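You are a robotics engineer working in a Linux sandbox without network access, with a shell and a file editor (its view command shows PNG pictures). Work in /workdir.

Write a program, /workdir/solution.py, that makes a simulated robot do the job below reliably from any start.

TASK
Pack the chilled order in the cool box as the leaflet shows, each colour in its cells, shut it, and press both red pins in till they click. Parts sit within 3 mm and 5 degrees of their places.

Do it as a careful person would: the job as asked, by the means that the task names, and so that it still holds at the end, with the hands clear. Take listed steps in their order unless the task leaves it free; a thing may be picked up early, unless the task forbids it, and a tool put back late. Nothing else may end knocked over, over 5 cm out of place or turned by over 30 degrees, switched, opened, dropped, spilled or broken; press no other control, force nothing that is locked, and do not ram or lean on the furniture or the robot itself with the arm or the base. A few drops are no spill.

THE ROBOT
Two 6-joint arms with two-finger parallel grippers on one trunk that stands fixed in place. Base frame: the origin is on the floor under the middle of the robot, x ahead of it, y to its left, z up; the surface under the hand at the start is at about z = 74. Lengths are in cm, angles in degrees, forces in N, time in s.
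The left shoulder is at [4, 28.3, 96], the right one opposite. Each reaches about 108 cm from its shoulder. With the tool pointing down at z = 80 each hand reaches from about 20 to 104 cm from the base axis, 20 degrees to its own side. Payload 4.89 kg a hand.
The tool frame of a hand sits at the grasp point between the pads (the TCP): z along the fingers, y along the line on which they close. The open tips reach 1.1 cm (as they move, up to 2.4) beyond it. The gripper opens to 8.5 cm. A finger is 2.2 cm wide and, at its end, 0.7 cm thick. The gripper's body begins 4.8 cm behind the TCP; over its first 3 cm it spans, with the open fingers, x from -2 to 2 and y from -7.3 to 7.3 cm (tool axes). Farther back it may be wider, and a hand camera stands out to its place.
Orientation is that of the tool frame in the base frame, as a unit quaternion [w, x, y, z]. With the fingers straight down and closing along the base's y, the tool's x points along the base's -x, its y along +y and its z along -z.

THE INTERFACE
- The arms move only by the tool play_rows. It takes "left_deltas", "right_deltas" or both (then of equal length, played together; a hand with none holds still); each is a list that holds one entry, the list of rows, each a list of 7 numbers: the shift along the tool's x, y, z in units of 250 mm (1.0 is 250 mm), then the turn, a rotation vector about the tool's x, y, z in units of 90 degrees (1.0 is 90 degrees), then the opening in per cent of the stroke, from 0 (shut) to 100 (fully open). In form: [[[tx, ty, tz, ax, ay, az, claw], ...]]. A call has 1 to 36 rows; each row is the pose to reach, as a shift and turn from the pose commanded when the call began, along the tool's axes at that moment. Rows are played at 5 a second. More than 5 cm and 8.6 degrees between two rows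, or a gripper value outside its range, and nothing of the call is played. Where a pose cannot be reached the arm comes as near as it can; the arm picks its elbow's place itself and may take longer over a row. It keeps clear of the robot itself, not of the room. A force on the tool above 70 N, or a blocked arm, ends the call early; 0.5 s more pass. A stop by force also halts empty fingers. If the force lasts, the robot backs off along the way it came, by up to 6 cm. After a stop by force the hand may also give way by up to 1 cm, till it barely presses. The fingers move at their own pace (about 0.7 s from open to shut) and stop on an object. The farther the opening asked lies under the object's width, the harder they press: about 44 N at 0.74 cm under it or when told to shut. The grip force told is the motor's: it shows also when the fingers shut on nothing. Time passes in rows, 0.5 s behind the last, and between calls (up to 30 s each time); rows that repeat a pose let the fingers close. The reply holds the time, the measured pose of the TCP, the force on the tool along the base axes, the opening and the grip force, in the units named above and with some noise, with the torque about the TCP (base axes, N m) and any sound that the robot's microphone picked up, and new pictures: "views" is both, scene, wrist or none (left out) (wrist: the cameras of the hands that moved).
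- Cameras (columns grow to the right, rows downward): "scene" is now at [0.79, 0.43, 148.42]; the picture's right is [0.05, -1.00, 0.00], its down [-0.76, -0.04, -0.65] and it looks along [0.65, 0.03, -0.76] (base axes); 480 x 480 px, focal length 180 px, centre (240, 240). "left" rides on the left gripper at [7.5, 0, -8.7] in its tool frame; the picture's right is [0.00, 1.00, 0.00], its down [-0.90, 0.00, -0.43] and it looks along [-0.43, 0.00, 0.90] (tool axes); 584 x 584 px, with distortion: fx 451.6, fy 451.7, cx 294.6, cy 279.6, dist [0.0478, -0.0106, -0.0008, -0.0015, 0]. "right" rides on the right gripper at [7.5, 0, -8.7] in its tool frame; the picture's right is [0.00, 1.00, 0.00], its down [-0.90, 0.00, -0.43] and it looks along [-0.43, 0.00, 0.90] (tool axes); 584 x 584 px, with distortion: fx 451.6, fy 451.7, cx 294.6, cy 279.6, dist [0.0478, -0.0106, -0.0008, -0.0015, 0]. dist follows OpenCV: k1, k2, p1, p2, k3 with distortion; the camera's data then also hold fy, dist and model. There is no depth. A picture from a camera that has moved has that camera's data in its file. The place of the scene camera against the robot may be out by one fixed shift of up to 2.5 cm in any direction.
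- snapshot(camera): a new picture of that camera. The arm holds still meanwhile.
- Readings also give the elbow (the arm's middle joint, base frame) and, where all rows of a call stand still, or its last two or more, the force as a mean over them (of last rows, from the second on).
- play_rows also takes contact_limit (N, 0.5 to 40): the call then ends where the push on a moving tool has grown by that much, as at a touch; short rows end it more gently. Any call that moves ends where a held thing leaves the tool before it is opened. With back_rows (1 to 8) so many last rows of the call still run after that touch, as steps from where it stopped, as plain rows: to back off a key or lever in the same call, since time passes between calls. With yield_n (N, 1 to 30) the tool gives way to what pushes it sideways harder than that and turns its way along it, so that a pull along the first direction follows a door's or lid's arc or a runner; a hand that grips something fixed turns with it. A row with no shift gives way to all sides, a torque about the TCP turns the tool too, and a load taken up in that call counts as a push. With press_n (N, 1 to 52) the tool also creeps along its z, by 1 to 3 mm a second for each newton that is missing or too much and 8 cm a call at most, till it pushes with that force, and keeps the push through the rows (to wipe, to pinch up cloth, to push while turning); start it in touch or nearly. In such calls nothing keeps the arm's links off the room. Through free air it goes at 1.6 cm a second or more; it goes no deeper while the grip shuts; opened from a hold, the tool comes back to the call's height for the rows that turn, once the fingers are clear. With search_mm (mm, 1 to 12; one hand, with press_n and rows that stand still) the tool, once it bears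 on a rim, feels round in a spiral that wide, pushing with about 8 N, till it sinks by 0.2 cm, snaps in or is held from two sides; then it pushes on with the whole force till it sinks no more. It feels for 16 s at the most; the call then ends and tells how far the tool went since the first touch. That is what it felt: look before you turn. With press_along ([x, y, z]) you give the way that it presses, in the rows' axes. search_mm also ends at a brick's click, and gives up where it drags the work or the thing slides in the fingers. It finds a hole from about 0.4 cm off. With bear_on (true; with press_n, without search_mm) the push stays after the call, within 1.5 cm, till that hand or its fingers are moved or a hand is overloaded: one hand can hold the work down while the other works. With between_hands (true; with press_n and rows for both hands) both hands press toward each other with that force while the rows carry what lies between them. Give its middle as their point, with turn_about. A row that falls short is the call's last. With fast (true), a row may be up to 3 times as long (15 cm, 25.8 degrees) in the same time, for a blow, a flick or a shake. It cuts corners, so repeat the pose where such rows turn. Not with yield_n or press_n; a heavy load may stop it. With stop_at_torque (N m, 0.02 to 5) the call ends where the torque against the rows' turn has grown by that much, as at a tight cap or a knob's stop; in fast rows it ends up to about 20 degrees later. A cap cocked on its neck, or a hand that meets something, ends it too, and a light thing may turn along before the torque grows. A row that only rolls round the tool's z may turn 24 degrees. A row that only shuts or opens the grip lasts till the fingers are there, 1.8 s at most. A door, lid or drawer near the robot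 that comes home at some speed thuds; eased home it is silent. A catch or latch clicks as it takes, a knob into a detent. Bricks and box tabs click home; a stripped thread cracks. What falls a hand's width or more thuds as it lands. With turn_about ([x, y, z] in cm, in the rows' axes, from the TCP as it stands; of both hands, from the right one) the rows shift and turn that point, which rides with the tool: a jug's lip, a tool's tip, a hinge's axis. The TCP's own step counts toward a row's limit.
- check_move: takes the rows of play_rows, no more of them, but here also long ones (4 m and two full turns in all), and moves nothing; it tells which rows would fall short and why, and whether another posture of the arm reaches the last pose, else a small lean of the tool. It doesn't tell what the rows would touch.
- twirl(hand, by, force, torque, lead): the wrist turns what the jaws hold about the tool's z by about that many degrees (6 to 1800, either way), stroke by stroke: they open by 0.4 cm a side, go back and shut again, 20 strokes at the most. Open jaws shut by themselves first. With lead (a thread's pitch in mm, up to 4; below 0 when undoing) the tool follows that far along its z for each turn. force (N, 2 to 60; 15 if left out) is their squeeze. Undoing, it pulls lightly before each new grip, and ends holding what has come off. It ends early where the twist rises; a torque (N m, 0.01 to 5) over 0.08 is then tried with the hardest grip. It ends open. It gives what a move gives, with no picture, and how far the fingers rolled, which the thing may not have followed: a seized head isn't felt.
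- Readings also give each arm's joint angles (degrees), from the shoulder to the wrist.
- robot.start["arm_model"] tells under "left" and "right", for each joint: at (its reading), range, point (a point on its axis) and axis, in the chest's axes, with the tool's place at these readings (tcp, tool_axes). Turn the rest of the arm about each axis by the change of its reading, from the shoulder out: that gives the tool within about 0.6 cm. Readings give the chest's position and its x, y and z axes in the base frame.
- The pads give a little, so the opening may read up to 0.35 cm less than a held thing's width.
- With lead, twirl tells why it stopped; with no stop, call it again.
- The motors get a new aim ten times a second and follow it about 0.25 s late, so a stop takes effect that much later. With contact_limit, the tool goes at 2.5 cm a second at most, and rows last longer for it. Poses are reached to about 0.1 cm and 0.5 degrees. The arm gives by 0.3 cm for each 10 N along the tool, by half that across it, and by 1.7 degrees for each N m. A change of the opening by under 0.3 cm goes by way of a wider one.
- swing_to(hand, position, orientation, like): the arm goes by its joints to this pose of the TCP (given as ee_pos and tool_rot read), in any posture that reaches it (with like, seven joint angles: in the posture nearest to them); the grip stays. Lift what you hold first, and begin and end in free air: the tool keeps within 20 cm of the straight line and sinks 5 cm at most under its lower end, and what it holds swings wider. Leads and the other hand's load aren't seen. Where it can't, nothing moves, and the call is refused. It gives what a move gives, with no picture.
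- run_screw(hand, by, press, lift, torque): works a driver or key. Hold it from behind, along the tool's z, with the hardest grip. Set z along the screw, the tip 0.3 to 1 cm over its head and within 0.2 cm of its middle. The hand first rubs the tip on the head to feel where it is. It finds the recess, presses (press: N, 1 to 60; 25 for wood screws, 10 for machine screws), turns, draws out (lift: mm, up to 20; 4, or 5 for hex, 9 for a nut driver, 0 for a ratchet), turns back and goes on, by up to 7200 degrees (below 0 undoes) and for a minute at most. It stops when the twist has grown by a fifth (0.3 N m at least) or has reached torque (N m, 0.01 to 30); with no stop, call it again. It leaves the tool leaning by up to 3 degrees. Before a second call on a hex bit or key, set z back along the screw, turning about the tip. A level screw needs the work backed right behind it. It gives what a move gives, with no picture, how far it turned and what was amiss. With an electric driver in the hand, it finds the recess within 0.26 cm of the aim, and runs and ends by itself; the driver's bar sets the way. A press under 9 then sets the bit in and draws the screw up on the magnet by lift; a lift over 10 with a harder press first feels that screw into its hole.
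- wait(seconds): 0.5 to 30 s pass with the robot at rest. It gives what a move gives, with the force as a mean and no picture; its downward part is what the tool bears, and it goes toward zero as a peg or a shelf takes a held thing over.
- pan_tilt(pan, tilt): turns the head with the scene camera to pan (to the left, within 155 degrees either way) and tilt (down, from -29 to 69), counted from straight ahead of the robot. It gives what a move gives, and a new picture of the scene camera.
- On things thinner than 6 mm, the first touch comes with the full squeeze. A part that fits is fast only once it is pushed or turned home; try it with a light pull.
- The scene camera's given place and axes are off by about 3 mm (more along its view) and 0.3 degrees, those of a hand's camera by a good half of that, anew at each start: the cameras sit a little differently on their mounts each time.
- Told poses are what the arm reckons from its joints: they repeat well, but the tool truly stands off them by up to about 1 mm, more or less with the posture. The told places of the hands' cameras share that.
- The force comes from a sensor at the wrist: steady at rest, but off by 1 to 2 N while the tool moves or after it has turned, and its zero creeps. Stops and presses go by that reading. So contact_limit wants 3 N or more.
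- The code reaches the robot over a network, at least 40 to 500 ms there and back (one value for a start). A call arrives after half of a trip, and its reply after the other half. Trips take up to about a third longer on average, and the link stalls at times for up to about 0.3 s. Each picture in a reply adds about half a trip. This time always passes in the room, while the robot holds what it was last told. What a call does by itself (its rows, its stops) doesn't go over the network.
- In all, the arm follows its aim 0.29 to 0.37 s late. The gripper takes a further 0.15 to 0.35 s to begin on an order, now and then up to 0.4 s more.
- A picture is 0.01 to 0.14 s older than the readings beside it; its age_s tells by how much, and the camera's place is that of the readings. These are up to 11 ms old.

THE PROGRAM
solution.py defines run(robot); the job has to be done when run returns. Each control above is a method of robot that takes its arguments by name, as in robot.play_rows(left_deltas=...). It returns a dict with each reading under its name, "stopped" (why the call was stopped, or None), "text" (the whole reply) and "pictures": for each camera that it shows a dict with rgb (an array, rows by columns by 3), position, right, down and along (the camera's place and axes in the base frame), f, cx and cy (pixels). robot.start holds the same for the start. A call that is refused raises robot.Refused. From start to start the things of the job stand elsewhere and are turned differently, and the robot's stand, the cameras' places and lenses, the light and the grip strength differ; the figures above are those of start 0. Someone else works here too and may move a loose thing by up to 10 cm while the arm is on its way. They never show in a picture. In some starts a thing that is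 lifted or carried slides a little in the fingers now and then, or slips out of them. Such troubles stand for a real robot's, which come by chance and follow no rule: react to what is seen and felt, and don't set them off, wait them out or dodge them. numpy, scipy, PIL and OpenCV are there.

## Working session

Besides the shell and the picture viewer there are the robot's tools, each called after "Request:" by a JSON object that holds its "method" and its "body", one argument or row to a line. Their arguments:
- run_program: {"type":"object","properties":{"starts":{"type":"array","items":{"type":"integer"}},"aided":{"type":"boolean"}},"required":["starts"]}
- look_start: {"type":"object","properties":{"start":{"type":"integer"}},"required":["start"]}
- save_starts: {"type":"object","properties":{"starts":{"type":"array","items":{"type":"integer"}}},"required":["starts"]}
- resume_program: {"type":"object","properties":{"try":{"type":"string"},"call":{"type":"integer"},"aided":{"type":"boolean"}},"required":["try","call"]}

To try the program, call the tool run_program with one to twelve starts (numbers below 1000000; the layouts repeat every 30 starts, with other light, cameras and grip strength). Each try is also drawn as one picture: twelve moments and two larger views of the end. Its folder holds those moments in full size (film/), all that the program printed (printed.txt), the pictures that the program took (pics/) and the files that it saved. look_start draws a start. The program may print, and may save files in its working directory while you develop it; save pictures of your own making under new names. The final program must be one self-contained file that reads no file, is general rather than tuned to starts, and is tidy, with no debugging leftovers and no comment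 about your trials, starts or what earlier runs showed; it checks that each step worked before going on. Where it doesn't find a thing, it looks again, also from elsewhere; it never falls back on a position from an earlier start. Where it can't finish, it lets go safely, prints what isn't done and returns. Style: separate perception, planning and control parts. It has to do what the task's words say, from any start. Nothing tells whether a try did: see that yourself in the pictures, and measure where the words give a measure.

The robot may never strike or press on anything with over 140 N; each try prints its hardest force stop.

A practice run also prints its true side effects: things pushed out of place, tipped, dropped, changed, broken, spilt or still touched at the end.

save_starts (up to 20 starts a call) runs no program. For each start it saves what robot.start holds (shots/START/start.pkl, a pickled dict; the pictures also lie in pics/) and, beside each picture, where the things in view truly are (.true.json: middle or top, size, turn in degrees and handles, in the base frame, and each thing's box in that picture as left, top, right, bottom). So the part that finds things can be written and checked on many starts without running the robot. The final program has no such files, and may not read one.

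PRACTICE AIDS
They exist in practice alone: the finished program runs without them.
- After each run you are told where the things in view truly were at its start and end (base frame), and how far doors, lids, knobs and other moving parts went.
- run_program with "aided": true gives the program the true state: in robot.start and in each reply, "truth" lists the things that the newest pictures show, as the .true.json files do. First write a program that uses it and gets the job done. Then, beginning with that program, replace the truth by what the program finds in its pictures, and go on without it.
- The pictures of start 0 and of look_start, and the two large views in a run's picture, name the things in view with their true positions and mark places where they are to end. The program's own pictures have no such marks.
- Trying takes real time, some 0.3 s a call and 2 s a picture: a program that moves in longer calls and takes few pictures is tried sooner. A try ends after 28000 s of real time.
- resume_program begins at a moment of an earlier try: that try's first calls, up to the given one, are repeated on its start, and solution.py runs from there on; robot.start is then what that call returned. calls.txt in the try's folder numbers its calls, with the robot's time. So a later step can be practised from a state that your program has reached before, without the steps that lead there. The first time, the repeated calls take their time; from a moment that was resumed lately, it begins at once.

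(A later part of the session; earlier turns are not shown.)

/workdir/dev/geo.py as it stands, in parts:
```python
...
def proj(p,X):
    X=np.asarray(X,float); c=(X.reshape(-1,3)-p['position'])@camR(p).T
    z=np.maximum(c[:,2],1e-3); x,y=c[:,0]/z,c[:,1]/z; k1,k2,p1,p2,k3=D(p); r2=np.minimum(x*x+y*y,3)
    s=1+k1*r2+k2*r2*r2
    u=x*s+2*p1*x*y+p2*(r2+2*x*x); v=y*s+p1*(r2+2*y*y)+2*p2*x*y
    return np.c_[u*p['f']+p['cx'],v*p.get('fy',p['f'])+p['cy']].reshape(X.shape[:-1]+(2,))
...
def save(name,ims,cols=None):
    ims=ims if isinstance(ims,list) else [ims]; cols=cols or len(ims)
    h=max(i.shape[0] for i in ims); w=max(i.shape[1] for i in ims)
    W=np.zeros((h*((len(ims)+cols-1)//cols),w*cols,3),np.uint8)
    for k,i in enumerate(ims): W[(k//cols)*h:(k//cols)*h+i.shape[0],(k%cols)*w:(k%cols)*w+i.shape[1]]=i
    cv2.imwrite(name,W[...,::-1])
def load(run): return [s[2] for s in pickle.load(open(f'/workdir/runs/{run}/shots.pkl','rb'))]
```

Request:
{"method": "run_program", "body": {
  "starts": [12,13,14,15,16,17,18,19],
  "aided": true
}}

```text
start 12: the program ran to its end; ended at 89 s after 28 calls; force stops 0; side effects: none; picture: runs/007_start12/film.png
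truly, at the start (base frame, cm): cool box lid middle [72.4, 41.7, 78.8], turned 10.0 degrees; ice block middle [56.8, -13.5, 79.7], turned -90.0 degrees; ice block middle [65.4, -16.9, 79.7], turned 77.0 degrees; ice block middle [71.9, -23.8, 79.7], turned -178.0 degrees; ice block middle [42.2, -31.4, 75.0], turned 2.0 degrees; brown grid strip middle [60.3, 15.5, 77.7], turned -90.0 degrees; yellow grid strip middle [60.3, -1.0, 77.7], turned -90.0 degrees; brown grid strip middle [55.3, 15.5, 77.7], turned -90.0 degrees; yellow grid strip middle [55.3, -1.0, 77.7], turned -90.0 degrees; carrot juice bottle middle [90.1, -27.0, 78.4], turned 79.0 degrees; kale juice bottle middle [74.4, -42.1, 78.4], turned -143.0 degrees; carrot juice bottle middle [43.6, 3.3, 75.8], turned 91.0 degrees; beet juice bottle middle [83.8, -22.9, 79.6], turned 119.0 degrees; temperature logger middle [59.9, -39.6, 78.3], turned 138.0 degrees; beet juice bottle middle [88.5, -35.9, 78.4], turned 136.0 degrees; carrot juice bottle middle [48.5, -23.5, 78.4], turned 77.0 degrees
truly, at the end (base frame, cm): cool box lid middle [72.4, 41.7, 78.8], turned 10.0 degrees; ice block middle [56.8, -13.5, 79.7], turned -90.0 degrees; ice block middle [65.4, -16.9, 79.7], turned 77.0 degrees; ice block middle [71.9, -23.8, 79.7], turned -178.0 degrees; ice block middle [42.2, -31.4, 75.0], turned 2.0 degrees; brown grid strip middle [60.3, 15.5, 77.7], turned -90.0 degrees; yellow grid strip middle [60.3, -1.0, 77.7], turned -90.0 degrees; brown grid strip middle [55.3, 15.5, 77.7], turned -90.0 degrees; yellow grid strip middle [55.3, -1.0, 77.7], turned -90.0 degrees; carrot juice bottle middle [90.1, -27.0, 78.4], turned 79.0 degrees; kale juice bottle middle [74.4, -42.1, 78.4], turned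 -143.0 degrees; carrot juice bottle middle [43.6, 3.3, 75.8], turned 91.0 degrees; beet juice bottle middle [83.8, -22.9, 79.6], turned 119.0 degrees; temperature logger middle [59.9, -39.6, 78.3], turned 138.0 degrees; beet juice bottle middle [88.5, -35.9, 78.4], turned 136.0 degrees; carrot juice bottle middle [48.5, -23.5, 78.4], turned 77.0 degrees
wall 117 cpu 2 start 76437

start 13: the program ran to its end; ended at 100 s after 28 calls; force stops 0; side effects: none; picture: runs/007_start13/film.png
truly, at the start (base frame, cm): cool box lid middle [77.4, 30.2, 78.8], turned 94.0 degrees; ice block middle [78.5, -49.2, 78.5], turned 81.0 degrees; ice block middle [68.7, -50.0, 78.5], turned -93.0 degrees; ice block middle [52.6, -37.0, 78.5], turned 53.0 degrees; ice block middle [87.5, -50.6, 78.5], turned -80.0 degrees; brown grid strip middle [65.3, 5.5, 77.7], turned -90.0 degrees; yellow grid strip middle [65.3, -11.0, 77.7], turned -90.0 degrees; brown grid strip middle [60.3, 5.5, 77.7], turned -90.0 degrees; yellow grid strip middle [60.3, -11.0, 77.7], turned -90.0 degrees; carrot juice bottle middle [82.8, -44.0, 79.6], turned -79.0 degrees; kale juice bottle middle [82.8, -31.1, 79.6], turned -32.0 degrees; carrot juice bottle middle [50.3, -14.2, 75.8], turned 92.0 degrees; beet juice bottle middle [94.4, -31.3, 78.4], turned -152.0 degrees; temperature logger middle [62.3, -51.0, 78.3], turned -17.0 degrees; beet juice bottle middle [53.1, -44.4, 78.4], turned 25.0 degrees; carrot juice bottle middle [87.6, -37.5, 79.6], turned -101.0 degrees
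truly, at the end (base frame, cm): cool box lid middle [77.4, 30.2, 78.8], turned 94.0 degrees; ice block middle [78.5, -49.2, 78.5], turned 81.0 degrees; ice block middle [68.7, -50.0, 78.5], turned -93.0 degrees; ice block middle [52.6, -37.0, 78.5], turned 53.0 degrees; ice block middle [87.5, -50.6, 78.5], turned -80.0 degrees; brown grid strip middle [65.3, 5.5, 77.7], turned -90.0 degrees; yellow grid strip middle [65.3, -11.0, 77.7], turned -90.0 degrees; brown grid strip middle [60.3, 5.5, 77.7], turned -90.0 degrees; yellow grid strip middle [60.3, -11.0, 77.7], turned -90.0 degrees; carrot juice bottle middle [82.8, -44.0, 79.6], turned -79.0 degrees; kale juice bottle middle [82.8, -31.1, 79.6], turned -32.0 degrees; carrot juice bottle middle [50.3, -14.2, 75.8], turned 92.0 degrees; beet juice bottle middle [94.4, -31.3, 78.4], turned -152.0 degrees; temperature logger middle [62.3, -51.0, 78.3], turned -17.0 degrees; beet juice bottle middle [53.1, -44.4, 78.4], turned 25.0 degrees; carrot juice bottle middle [87.6, -37.5, 79.6], turned -101.0 degrees
wall 124 cpu 2 start 76439

start 14: the program ran to its end; ended at 87 s after 28 calls; force stops 0; side effects: none; picture: runs/007_start14/film.png
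truly, at the start (base frame, cm): cool box lid middle [66.0, 40.6, 78.8], turned 165.0 degrees; ice block middle [62.4, -13.5, 79.7], turned 130.0 degrees; ice block middle [63.8, -31.3, 79.7], turned -117.0 degrees; ice block middle [74.3, -23.6, 79.7], turned -16.0 degrees; ice block middle [47.1, -16.8, 78.5], turned 7.0 degrees; brown grid strip middle [60.3, 15.5, 77.7], turned -90.0 degrees; yellow grid strip middle [60.3, -1.0, 77.7], turned -90.0 degrees; brown grid strip middle [55.3, 15.5, 77.7], turned -90.0 degrees; yellow grid strip middle [55.3, -1.0, 77.7], turned -90.0 degrees; carrot juice bottle middle [61.0, -38.9, 78.4], turned 7.0 degrees; kale juice bottle middle [67.0, -20.5, 79.6], turned 162.0 degrees; carrot juice bottle middle [93.1, -37.0, 75.8], turned -90.0 degrees; beet juice bottle middle [78.1, -30.4, 79.6], turned 149.0 degrees; temperature logger middle [55.8, -39.0, 78.3], turned -171.0 degrees; beet juice bottle middle [88.8, -27.6, 78.4], turned -120.0 degrees; carrot juice bottle middle [77.3, -41.1, 78.4], turned 99.0 degrees
truly, at the end (base frame, cm): cool box lid middle [66.0, 40.6, 78.8], turned 165.0 degrees; ice block middle [62.4, -13.5, 79.7], turned 130.0 degrees; ice block middle [63.8, -31.3, 79.7], turned -117.0 degrees; ice block middle [74.3, -23.6, 79.7], turned -16.0 degrees; ice block middle [47.1, -16.8, 78.5], turned 7.0 degrees; brown grid strip middle [60.3, 15.5, 77.7], turned -90.0 degrees; yellow grid strip middle [60.3, -1.0, 77.7], turned -90.0 degrees; brown grid strip middle [55.3, 15.5, 77.7], turned -90.0 degrees; yellow grid strip middle [55.3, -1.0, 77.7], turned -90.0 degrees; carrot juice bottle middle [61.0, -38.9, 78.4], turned 7.0 degrees; kale juice bottle middle [67.0, -20.5, 79.6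], turned 162.0 degrees; carrot juice bottle middle [93.1, -37.0, 75.8], turned -90.0 degrees; beet juice bottle middle [78.1, -30.4, 79.6], turned 149.0 degrees; temperature logger middle [55.8, -39.0, 78.3], turned -171.0 degrees; beet juice bottle middle [88.8, -27.6, 78.4], turned -120.0 degrees; carrot juice bottle middle [77.3, -41.1, 78.4], turned 99.0 degrees
wall 102 cpu 2 start 76511

start 15: the program ran to its end; ended at 90 s after 28 calls; force stops 0; side effects: none; picture: runs/007_start15/film.png
truly, at the start (base frame, cm): cool box lid middle [62.3, 39.0, 78.8], turned -168.0 degrees; ice block middle [47.6, 9.1, 78.5], turned -139.0 degrees; ice block middle [64.1, -30.0, 79.7], turned 146.0 degrees; ice block middle [72.4, -38.9, 78.5], turned 95.0 degrees; ice block middle [58.5, -38.8, 78.5], turned 80.0 degrees; brown grid strip middle [60.3, 15.5, 77.7], turned -90.0 degrees; yellow grid strip middle [60.3, -1.0, 77.7], turned -90.0 degrees; brown grid strip middle [55.3, 15.5, 77.7], turned -90.0 degrees; yellow grid strip middle [55.3, -1.0, 77.7], turned -90.0 degrees; carrot juice bottle middle [81.4, -40.9, 78.4], turned 98.0 degrees; kale juice bottle middle [44.4, -3.3, 75.8], turned 90.0 degrees; carrot juice bottle middle [43.6, -23.1, 75.8], turned -89.0 degrees; beet juice bottle middle [79.1, -34.9, 79.6], turned -24.0 degrees; temperature logger middle [63.0, -22.8, 79.5], turned -75.0 degrees; beet juice bottle middle [75.8, -27.5, 79.6], turned -77.0 degrees; carrot juice bottle middle [48.4, -30.1, 78.4], turned 13.0 degrees
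truly, at the end (base frame, cm): cool box lid middle [62.3, 39.0, 78.8], turned -168.0 degrees; ice block middle [47.6, 9.1, 78.5], turned -139.0 degrees; ice block middle [64.1, -30.0, 79.7], turned 146.0 degrees; ice block middle [72.4, -38.9, 78.5], turned 95.0 degrees; ice block middle [58.5, -38.8, 78.5], turned 80.0 degrees; brown grid strip middle [60.3, 15.5, 77.7], turned -90.0 degrees; yellow grid strip middle [60.3, -1.0, 77.7], turned -90.0 degrees; brown grid strip middle [55.3, 15.5, 77.7], turned -90.0 degrees; yellow grid strip middle [55.3, -1.0, 77.7], turned -90.0 degrees; carrot juice bottle middle [81.4, -40.9, 78.4], turned 98.0 degrees; kale juice bottle middle [44.4, -3.3, 75.8], turned 90.0 degrees; carrot juice bottle middle [43.6, -23.1, 75.8], turned -89.0 degrees; beet juice bottle middle [79.1, -34.9, 79.6], turned -24.0 degrees; temperature logger middle [63.0, -22.8, 79.5], turned -75.0 degrees; beet juice bottle middle [75.8, -27.5, 79.6], turned -77.0 degrees; carrot juice bottle middle [48.4, -30.1, 78.4], turned 13.0 degrees
wall 97 cpu 2 start 76514

start 16: the program ran to its end; ended at 90 s after 28 calls; force stops 0; side effects: none; picture: runs/007_start16/film.png
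truly, at the start (base frame, cm): cool box lid middle [63.0, 46.5, 78.8], turned 131.0 degrees; ice block middle [57.1, -25.9, 79.7], turned -47.0 degrees; ice block middle [48.4, -34.4, 78.5], turned -121.0 degrees; ice block middle [70.6, -17.8, 79.7], turned 92.0 degrees; ice block middle [63.3, -19.7, 79.7], turned 11.0 degrees; brown grid strip middle [55.3, 20.5, 77.7], turned -90.0 degrees; yellow grid strip middle [55.3, 4.0, 77.7], turned -90.0 degrees; brown grid strip middle [50.3, 20.5, 77.7], turned -90.0 degrees; yellow grid strip middle [50.3, 4.0, 77.7], turned -90.0 degrees; carrot juice bottle middle [43.0, -17.4, 78.4], turned 82.0 degrees; kale juice bottle middle [75.8, -11.5, 79.6], turned -90.0 degrees; carrot juice bottle middle [38.7, 8.2, 75.8], turned -90.0 degrees; beet juice bottle middle [71.0, -34.5, 78.4], turned -23.0 degrees; temperature logger middle [41.7, -11.6, 78.3], turned -8.0 degrees; beet juice bottle middle [85.8, -15.6, 78.4], turned 95.0 degrees; carrot juice bottle middle [80.0, -18.2, 79.6], turned 134.0 degrees
truly, at the end (base frame, cm): cool box lid middle [63.0, 46.5, 78.8], turned 131.0 degrees; ice block middle [57.1, -25.9, 79.7], turned -47.0 degrees; ice block middle [48.4, -34.4, 78.5], turned -121.0 degrees; ice block middle [70.6, -17.8, 79.7], turned 92.0 degrees; ice block middle [63.3, -19.7, 79.7], turned 11.0 degrees; brown grid strip middle [55.3, 20.5, 77.7], turned -90.0 degrees; yellow grid strip middle [55.3, 4.0, 77.7], turned -90.0 degrees; brown grid strip middle [50.3, 20.5, 77.7], turned -90.0 degrees; yellow grid strip middle [50.3, 4.0, 77.7], turned -90.0 degrees; carrot juice bottle middle [43.0, -17.4, 78.4], turned 82.0 degrees; kale juice bottle middle [75.8, -11.5, 79.6], turned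 -90.0 degrees; carrot juice bottle middle [38.7, 8.2, 75.8], turned -90.0 degrees; beet juice bottle middle [71.0, -34.5, 78.4], turned -23.0 degrees; temperature logger middle [41.7, -11.6, 78.3], turned -8.0 degrees; beet juice bottle middle [85.8, -15.6, 78.4], turned 95.0 degrees; carrot juice bottle middle [80.0, -18.2, 79.6], turned 134.0 degrees
wall 122 cpu 2 start 76439

start 17: the program ran to its end; ended at 84 s after 28 calls; force stops 0; side effects: none; picture: runs/007_start17/film.png
truly, at the start (base frame, cm): cool box lid middle [65.1, 35.0, 78.8], turned 17.0 degrees; ice block middle [45.8, 2.1, 78.5], turned -58.0 degrees; ice block middle [48.2, -6.9, 78.5], turned 141.0 degrees; ice block middle [63.8, -20.9, 79.7], turned -122.0 degrees; ice block middle [45.5, -24.0, 78.5], turned 30.0 degrees; brown grid strip middle [60.3, 10.5, 77.7], turned -90.0 degrees; yellow grid strip middle [60.3, -6.0, 77.7], turned -90.0 degrees; brown grid strip middle [55.3, 10.5, 77.7], turned -90.0 degrees; yellow grid strip middle [55.3, -6.0, 77.7], turned -90.0 degrees; carrot juice bottle middle [48.7, -37.7, 78.4], turned -88.0 degrees; kale juice bottle middle [83.2, -35.6, 79.6], turned -118.0 degrees; carrot juice bottle middle [52.8, -22.0, 79.6], turned -31.0 degrees; beet juice bottle middle [79.9, -48.0, 75.8], turned 0.0 degrees; temperature logger middle [66.5, -44.4, 78.3], turned -13.0 degrees; beet juice bottle middle [91.8, -26.2, 78.4], turned -127.0 degrees; carrot juice bottle middle [85.2, -27.2, 79.6], turned 51.0 degrees
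truly, at the end (base frame, cm): cool box lid middle [65.1, 35.0, 78.8], turned 17.0 degrees; ice block middle [45.8, 2.1, 78.5], turned -58.0 degrees; ice block middle [48.2, -6.9, 78.5], turned 141.0 degrees; ice block middle [63.8, -20.9, 79.7], turned -122.0 degrees; ice block middle [45.5, -24.0, 78.5], turned 30.0 degrees; brown grid strip middle [60.3, 10.5, 77.7], turned -90.0 degrees; yellow grid strip middle [60.3, -6.0, 77.7], turned -90.0 degrees; brown grid strip middle [55.3, 10.5, 77.7], turned -90.0 degrees; yellow grid strip middle [55.3, -6.0, 77.7], turned -90.0 degrees; carrot juice bottle middle [48.7, -37.7, 78.4], turned -88.0 degrees; kale juice bottle middle [83.2, -35.6, 79.6], turned -118.0 degrees; carrot juice bottle middle [52.8, -22.0, 79.6], turned -31.0 degrees; beet juice bottle middle [79.9, -48.0, 75.8], turned 0.0 degrees; temperature logger middle [66.5, -44.4, 78.3], turned -13.0 degrees; beet juice bottle middle [91.8, -26.2, 78.4], turned -127.0 degrees; carrot juice bottle middle [85.2, -27.2, 79.6], turned 51.0 degrees
wall 96 cpu 2 start 76512

start 18: the program ran to its end; ended at 86 s after 28 calls; force stops 0; side effects: none; picture: runs/007_start18/film.png
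truly, at the start (base frame, cm): cool box lid middle [67.0, 48.0, 78.8], turned 137.0 degrees; ice block middle [64.9, -20.2, 79.7], turned -86.0 degrees; ice block middle [52.7, -20.5, 79.7], turned -25.0 degrees; ice block middle [42.7, 12.1, 75.0], turned 174.0 degrees; ice block middle [64.4, -13.0, 79.7], turned -61.0 degrees; brown grid strip middle [60.3, 20.5, 77.7], turned -90.0 degrees; yellow grid strip middle [60.3, 4.0, 77.7], turned -90.0 degrees; brown grid strip middle [55.3, 20.5, 77.7], turned -90.0 degrees; yellow grid strip middle [55.3, 4.0, 77.7], turned -90.0 degrees; carrot juice bottle middle [80.4, -30.0, 79.6], turned -160.0 degrees; kale juice bottle middle [92.4, -18.9, 75.8], turned 90.0 degrees; carrot juice bottle middle [67.3, -29.0, 79.6], turned -35.0 degrees; beet juice bottle middle [73.1, -35.4, 78.4], turned -71.0 degrees; temperature logger middle [65.7, -36.8, 78.3], turned 39.0 degrees; beet juice bottle middle [74.0, -9.5, 79.6], turned 108.0 degrees; carrot juice bottle middle [80.2, -15.4, 79.6], turned 84.0 degrees
truly, at the end (base frame, cm): cool box lid middle [67.0, 48.0, 78.8], turned 137.0 degrees; ice block middle [64.9, -20.2, 79.7], turned -86.0 degrees; ice block middle [52.7, -20.5, 79.7], turned -25.0 degrees; ice block middle [42.7, 12.1, 75.0], turned 174.0 degrees; ice block middle [64.4, -13.0, 79.7], turned -61.0 degrees; brown grid strip middle [60.3, 20.5, 77.7], turned -90.0 degrees; yellow grid strip middle [60.3, 4.0, 77.7], turned -90.0 degrees; brown grid strip middle [55.3, 20.5, 77.7], turned -90.0 degrees; yellow grid strip middle [55.3, 4.0, 77.7], turned -90.0 degrees; carrot juice bottle middle [80.4, -30.0, 79.6], turned -160.0 degrees; kale juice bottle middle [92.4, -18.9, 75.8], turned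 90.0 degrees; carrot juice bottle middle [67.3, -29.0, 79.6], turned -35.0 degrees; beet juice bottle middle [73.1, -35.4, 78.4], turned -71.0 degrees; temperature logger middle [65.7, -36.8, 78.3], turned 39.0 degrees; beet juice bottle middle [74.0, -9.5, 79.6], turned 108.0 degrees; carrot juice bottle middle [80.2, -15.4, 79.6], turned 84.0 degrees
wall 116 cpu 2 start 76440

start 19: the program ran to its end; ended at 96 s after 28 calls; force stops 0; side effects: none; picture: runs/007_start19/film.png
truly, at the start (base frame, cm): cool box lid middle [69.9, 35.5, 78.8], turned 0.0 degrees; ice block middle [49.7, -5.2, 75.0], turned -163.0 degrees; ice block middle [73.3, -27.2, 79.7], turned 66.0 degrees; ice block middle [92.8, -22.9, 78.5], turned -8.0 degrees; ice block middle [77.8, -43.2, 75.0], turned -73.0 degrees; brown grid strip middle [65.3, 15.5, 77.7], turned -90.0 degrees; yellow grid strip middle [65.3, -1.0, 77.7], turned -90.0 degrees; brown grid strip middle [60.3, 15.5, 77.7], turned -90.0 degrees; yellow grid strip middle [60.3, -1.0, 77.7], turned -90.0 degrees; carrot juice bottle middle [79.4, -15.8, 79.6], turned -28.0 degrees; kale juice bottle middle [66.3, -29.5, 79.6], turned 116.0 degrees; carrot juice bottle middle [82.0, -22.2, 79.6], turned -66.0 degrees; beet juice bottle middle [94.4, -33.9, 78.4], turned 126.0 degrees; temperature logger middle [70.2, -39.6, 78.3], turned -145.0 degrees; beet juice bottle middle [73.3, -13.9, 79.6], turned 28.0 degrees; carrot juice bottle middle [84.1, -30.0, 79.6], turned 147.0 degrees
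truly, at the end (base frame, cm): cool box lid middle [69.9, 35.5, 78.8], turned 0.0 degrees; ice block middle [49.7, -5.2, 75.0], turned -163.0 degrees; ice block middle [73.3, -27.2, 79.7], turned 66.0 degrees; ice block middle [92.8, -22.9, 78.5], turned -8.0 degrees; ice block middle [77.8, -43.2, 75.0], turned -73.0 degrees; brown grid strip middle [65.3, 15.5, 77.7], turned -90.0 degrees; yellow grid strip middle [65.3, -1.0, 77.7], turned -90.0 degrees; brown grid strip middle [60.3, 15.5, 77.7], turned -90.0 degrees; yellow grid strip middle [60.3, -1.0, 77.7], turned -90.0 degrees; carrot juice bottle middle [79.4, -15.8, 79.6], turned -28.0 degrees; kale juice bottle middle [66.3, -29.5, 79.6], turned 116.0 degrees; carrot juice bottle middle [82.0, -22.2, 79.6], turned -66.0 degrees; beet juice bottle middle [94.4, -33.9, 78.4], turned 126.0 degrees; temperature logger middle [70.2, -39.6, 78.3], turned -145.0 degrees; beet juice bottle middle [73.3, -13.9, 79.6], turned 28.0 degrees; carrot juice bottle middle [84.1, -30.0, 79.6], turned 147.0 degrees
wall 107 cpu 2 start 76507
```

```bash
cd /workdir; python3 - <<'EOF'
import sys; sys.path.insert(0,'dev')
from geo import *
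st,out=pickle.load(open('runs/006_start6/survey.pkl','rb'))
save('/tmp/a.png',[cv2.resize(o['pic']['rgb'][::-1,::-1],(320,320),interpolation=cv2.INTER_AREA) for o in out],6)
print([ (o['tag'],o['side']) for o in out]); print(out[0]['pic'].keys())
EOF
```

```text
[('box', 'left'), ('box', 'left'), ('box', 'left'), ('box', 'left'), ('surv', 'left'), ('surv', 'left'), ('surv', 'left'), ('surv', 'left'), ('surv', 'left'), ('box', 'right'), ('box', 'right'), ('box', 'right'), ('box', 'right'), ('surv', 'right'), ('surv', 'right'), ('surv', 'right'), ('surv', 'right'), ('surv', 'right'), ('surv', 'right'), ('surv', 'right'), ('surv', 'right')]
dict_keys(['position', 'right', 'down', 'along', 'f', 'cx', 'cy', 'fy', 'dist', 'model', 'age_s', 'rgb'])
```

View /tmp/a.png

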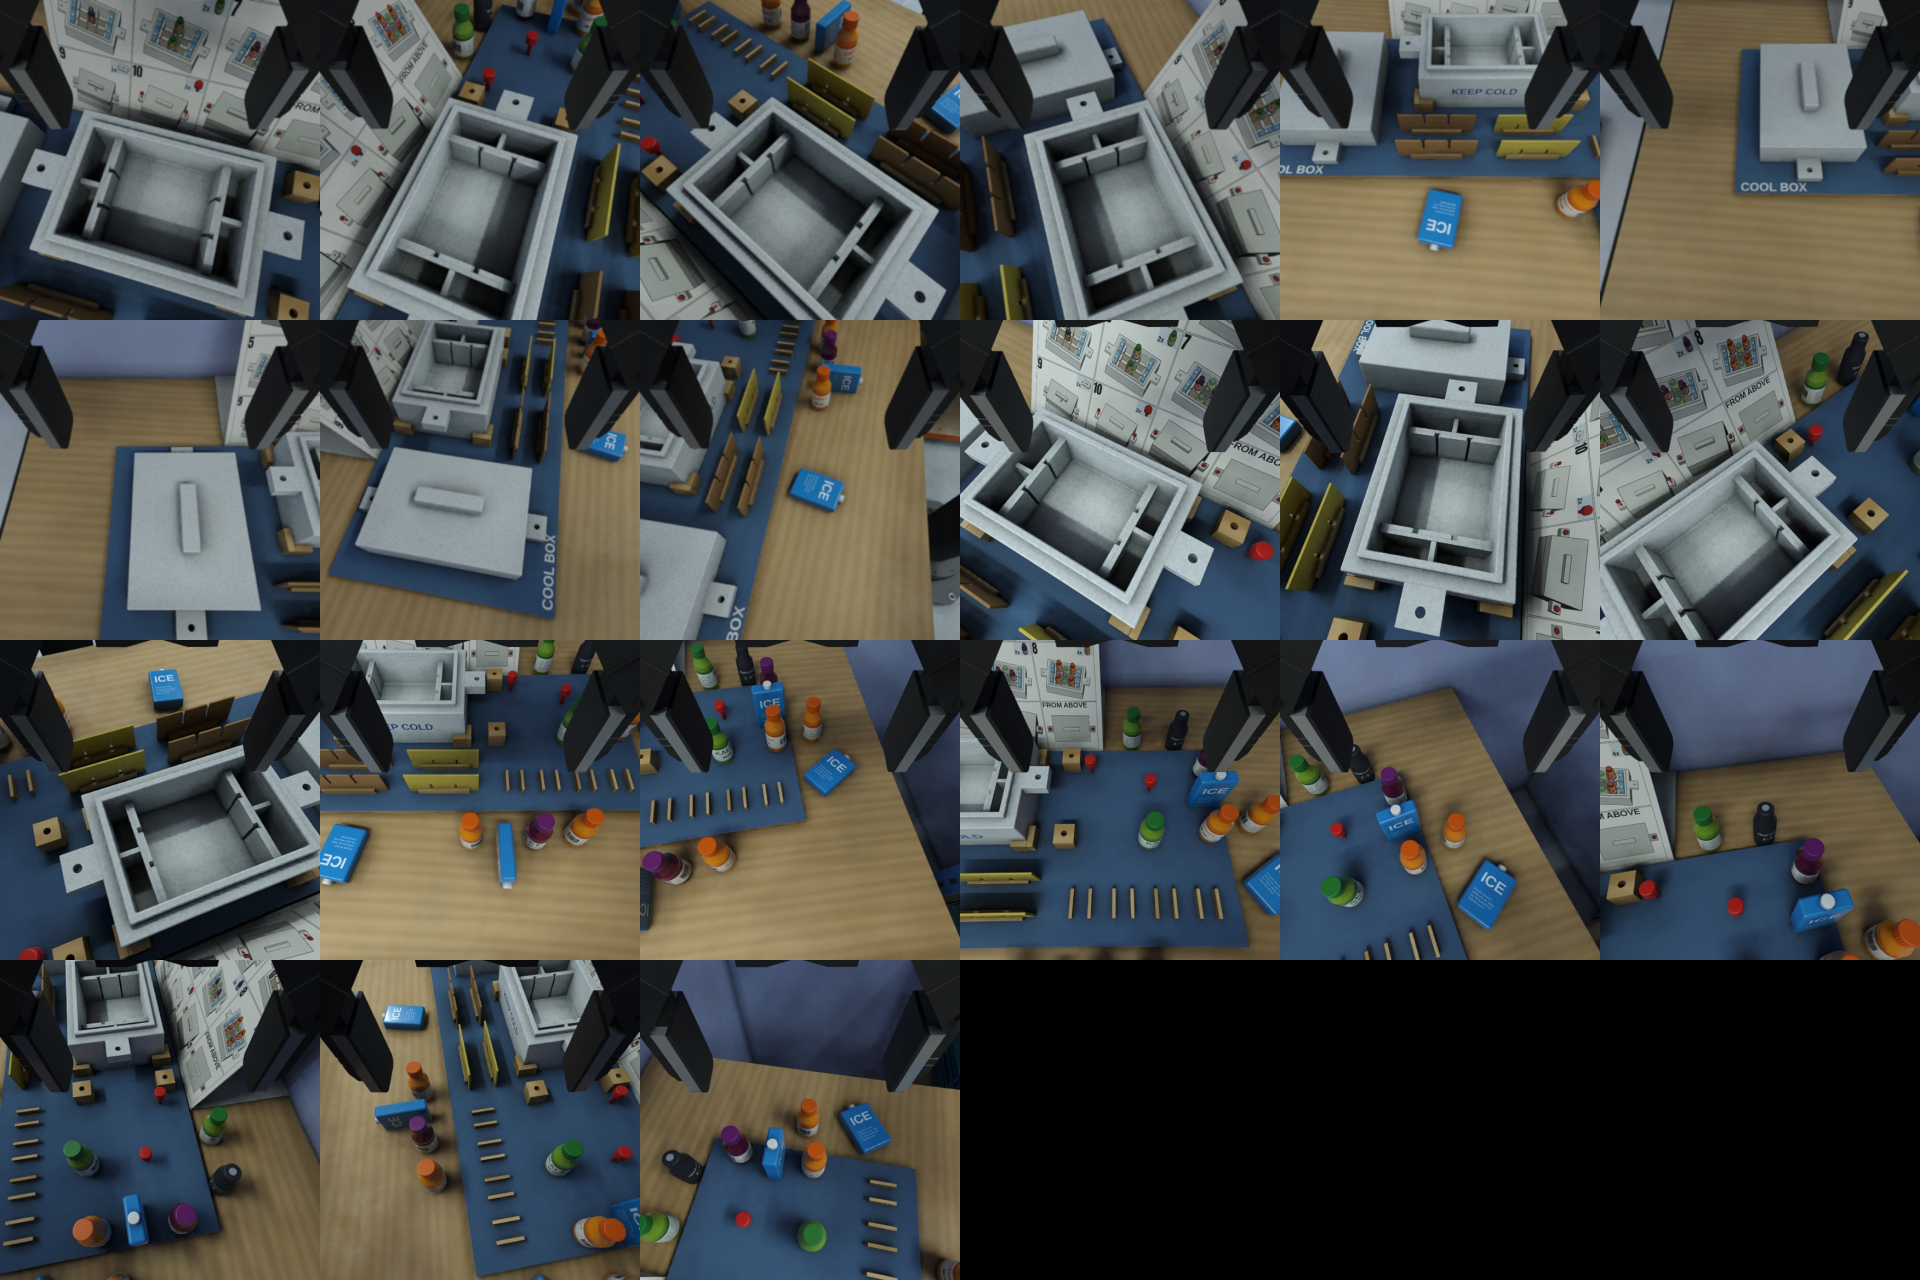

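```bash
cd /workdir && cat > dev/data.py <<'EOF'
import sys,glob,pickle,json; sys.path.insert(0,'/workdir/dev')
import numpy as np
def survey(n):
    st,out=pickle.load(open(glob.glob(f'/workdir/runs/00[67]_start{n}/survey.pkl')[0],'rb'))
    tr=json.load(open(f'/workdir/shots/{n}/pics/000_scene.true.json'))['things']
    t=[x for x in tr if 'brown' in x['name']][0]['centre']
    return st,out,tr,np.array([t[0]+14,t[1]-8.5,0])
EOF
python3 - <<'EOF'
import sys; sys.path.insert(0,'dev')
from geo import *; from data import *
ims=[]
ey=np.array([14.6,0,26.6]); ey/=np.linalg.norm(ey)
for n in range(20):
    st,out,tr,c=survey(n)
    a=np.arange(-19.2,22.8,1/11); b=np.arange(24,6,-1/11)
    X=c+np.array([11.2,0,74])+a[None,:,None]*np.array([0,-1,0])+b[:,None,None]*ey
    acc=np.zeros(X.shape); best=np.zeros(X.shape[:2])
    for o in out:
        p=o['pic']; uv=proj(p,X).astype(np.float32); d=np.linalg.norm(X-p['position'],axis=-1)
        ok=(uv[...,0]>2)&(uv[...,0]<582)&(uv[...,1]>2)&(uv[...,1]<560)&~((uv[...,1]>340)&((uv[...,0]<150)|(uv[...,0]>435)))&((X-p['position'])@p['along']>5)
        q=ok*np.abs(((X-p['position'])/d[...,None])@np.cross([0,1,0],ey))/d
        im=cv2.remap(p['rgb'],uv[...,0],uv[...,1],cv2.INTER_LINEAR); m=q>best; acc[m]=im[m]; best[m]=q[m]
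    ims.append((255*(acc/255)**.7).astype(np.uint8))
save('/tmp/a.png',ims,4)
EOF
```

```text
(no output)
```

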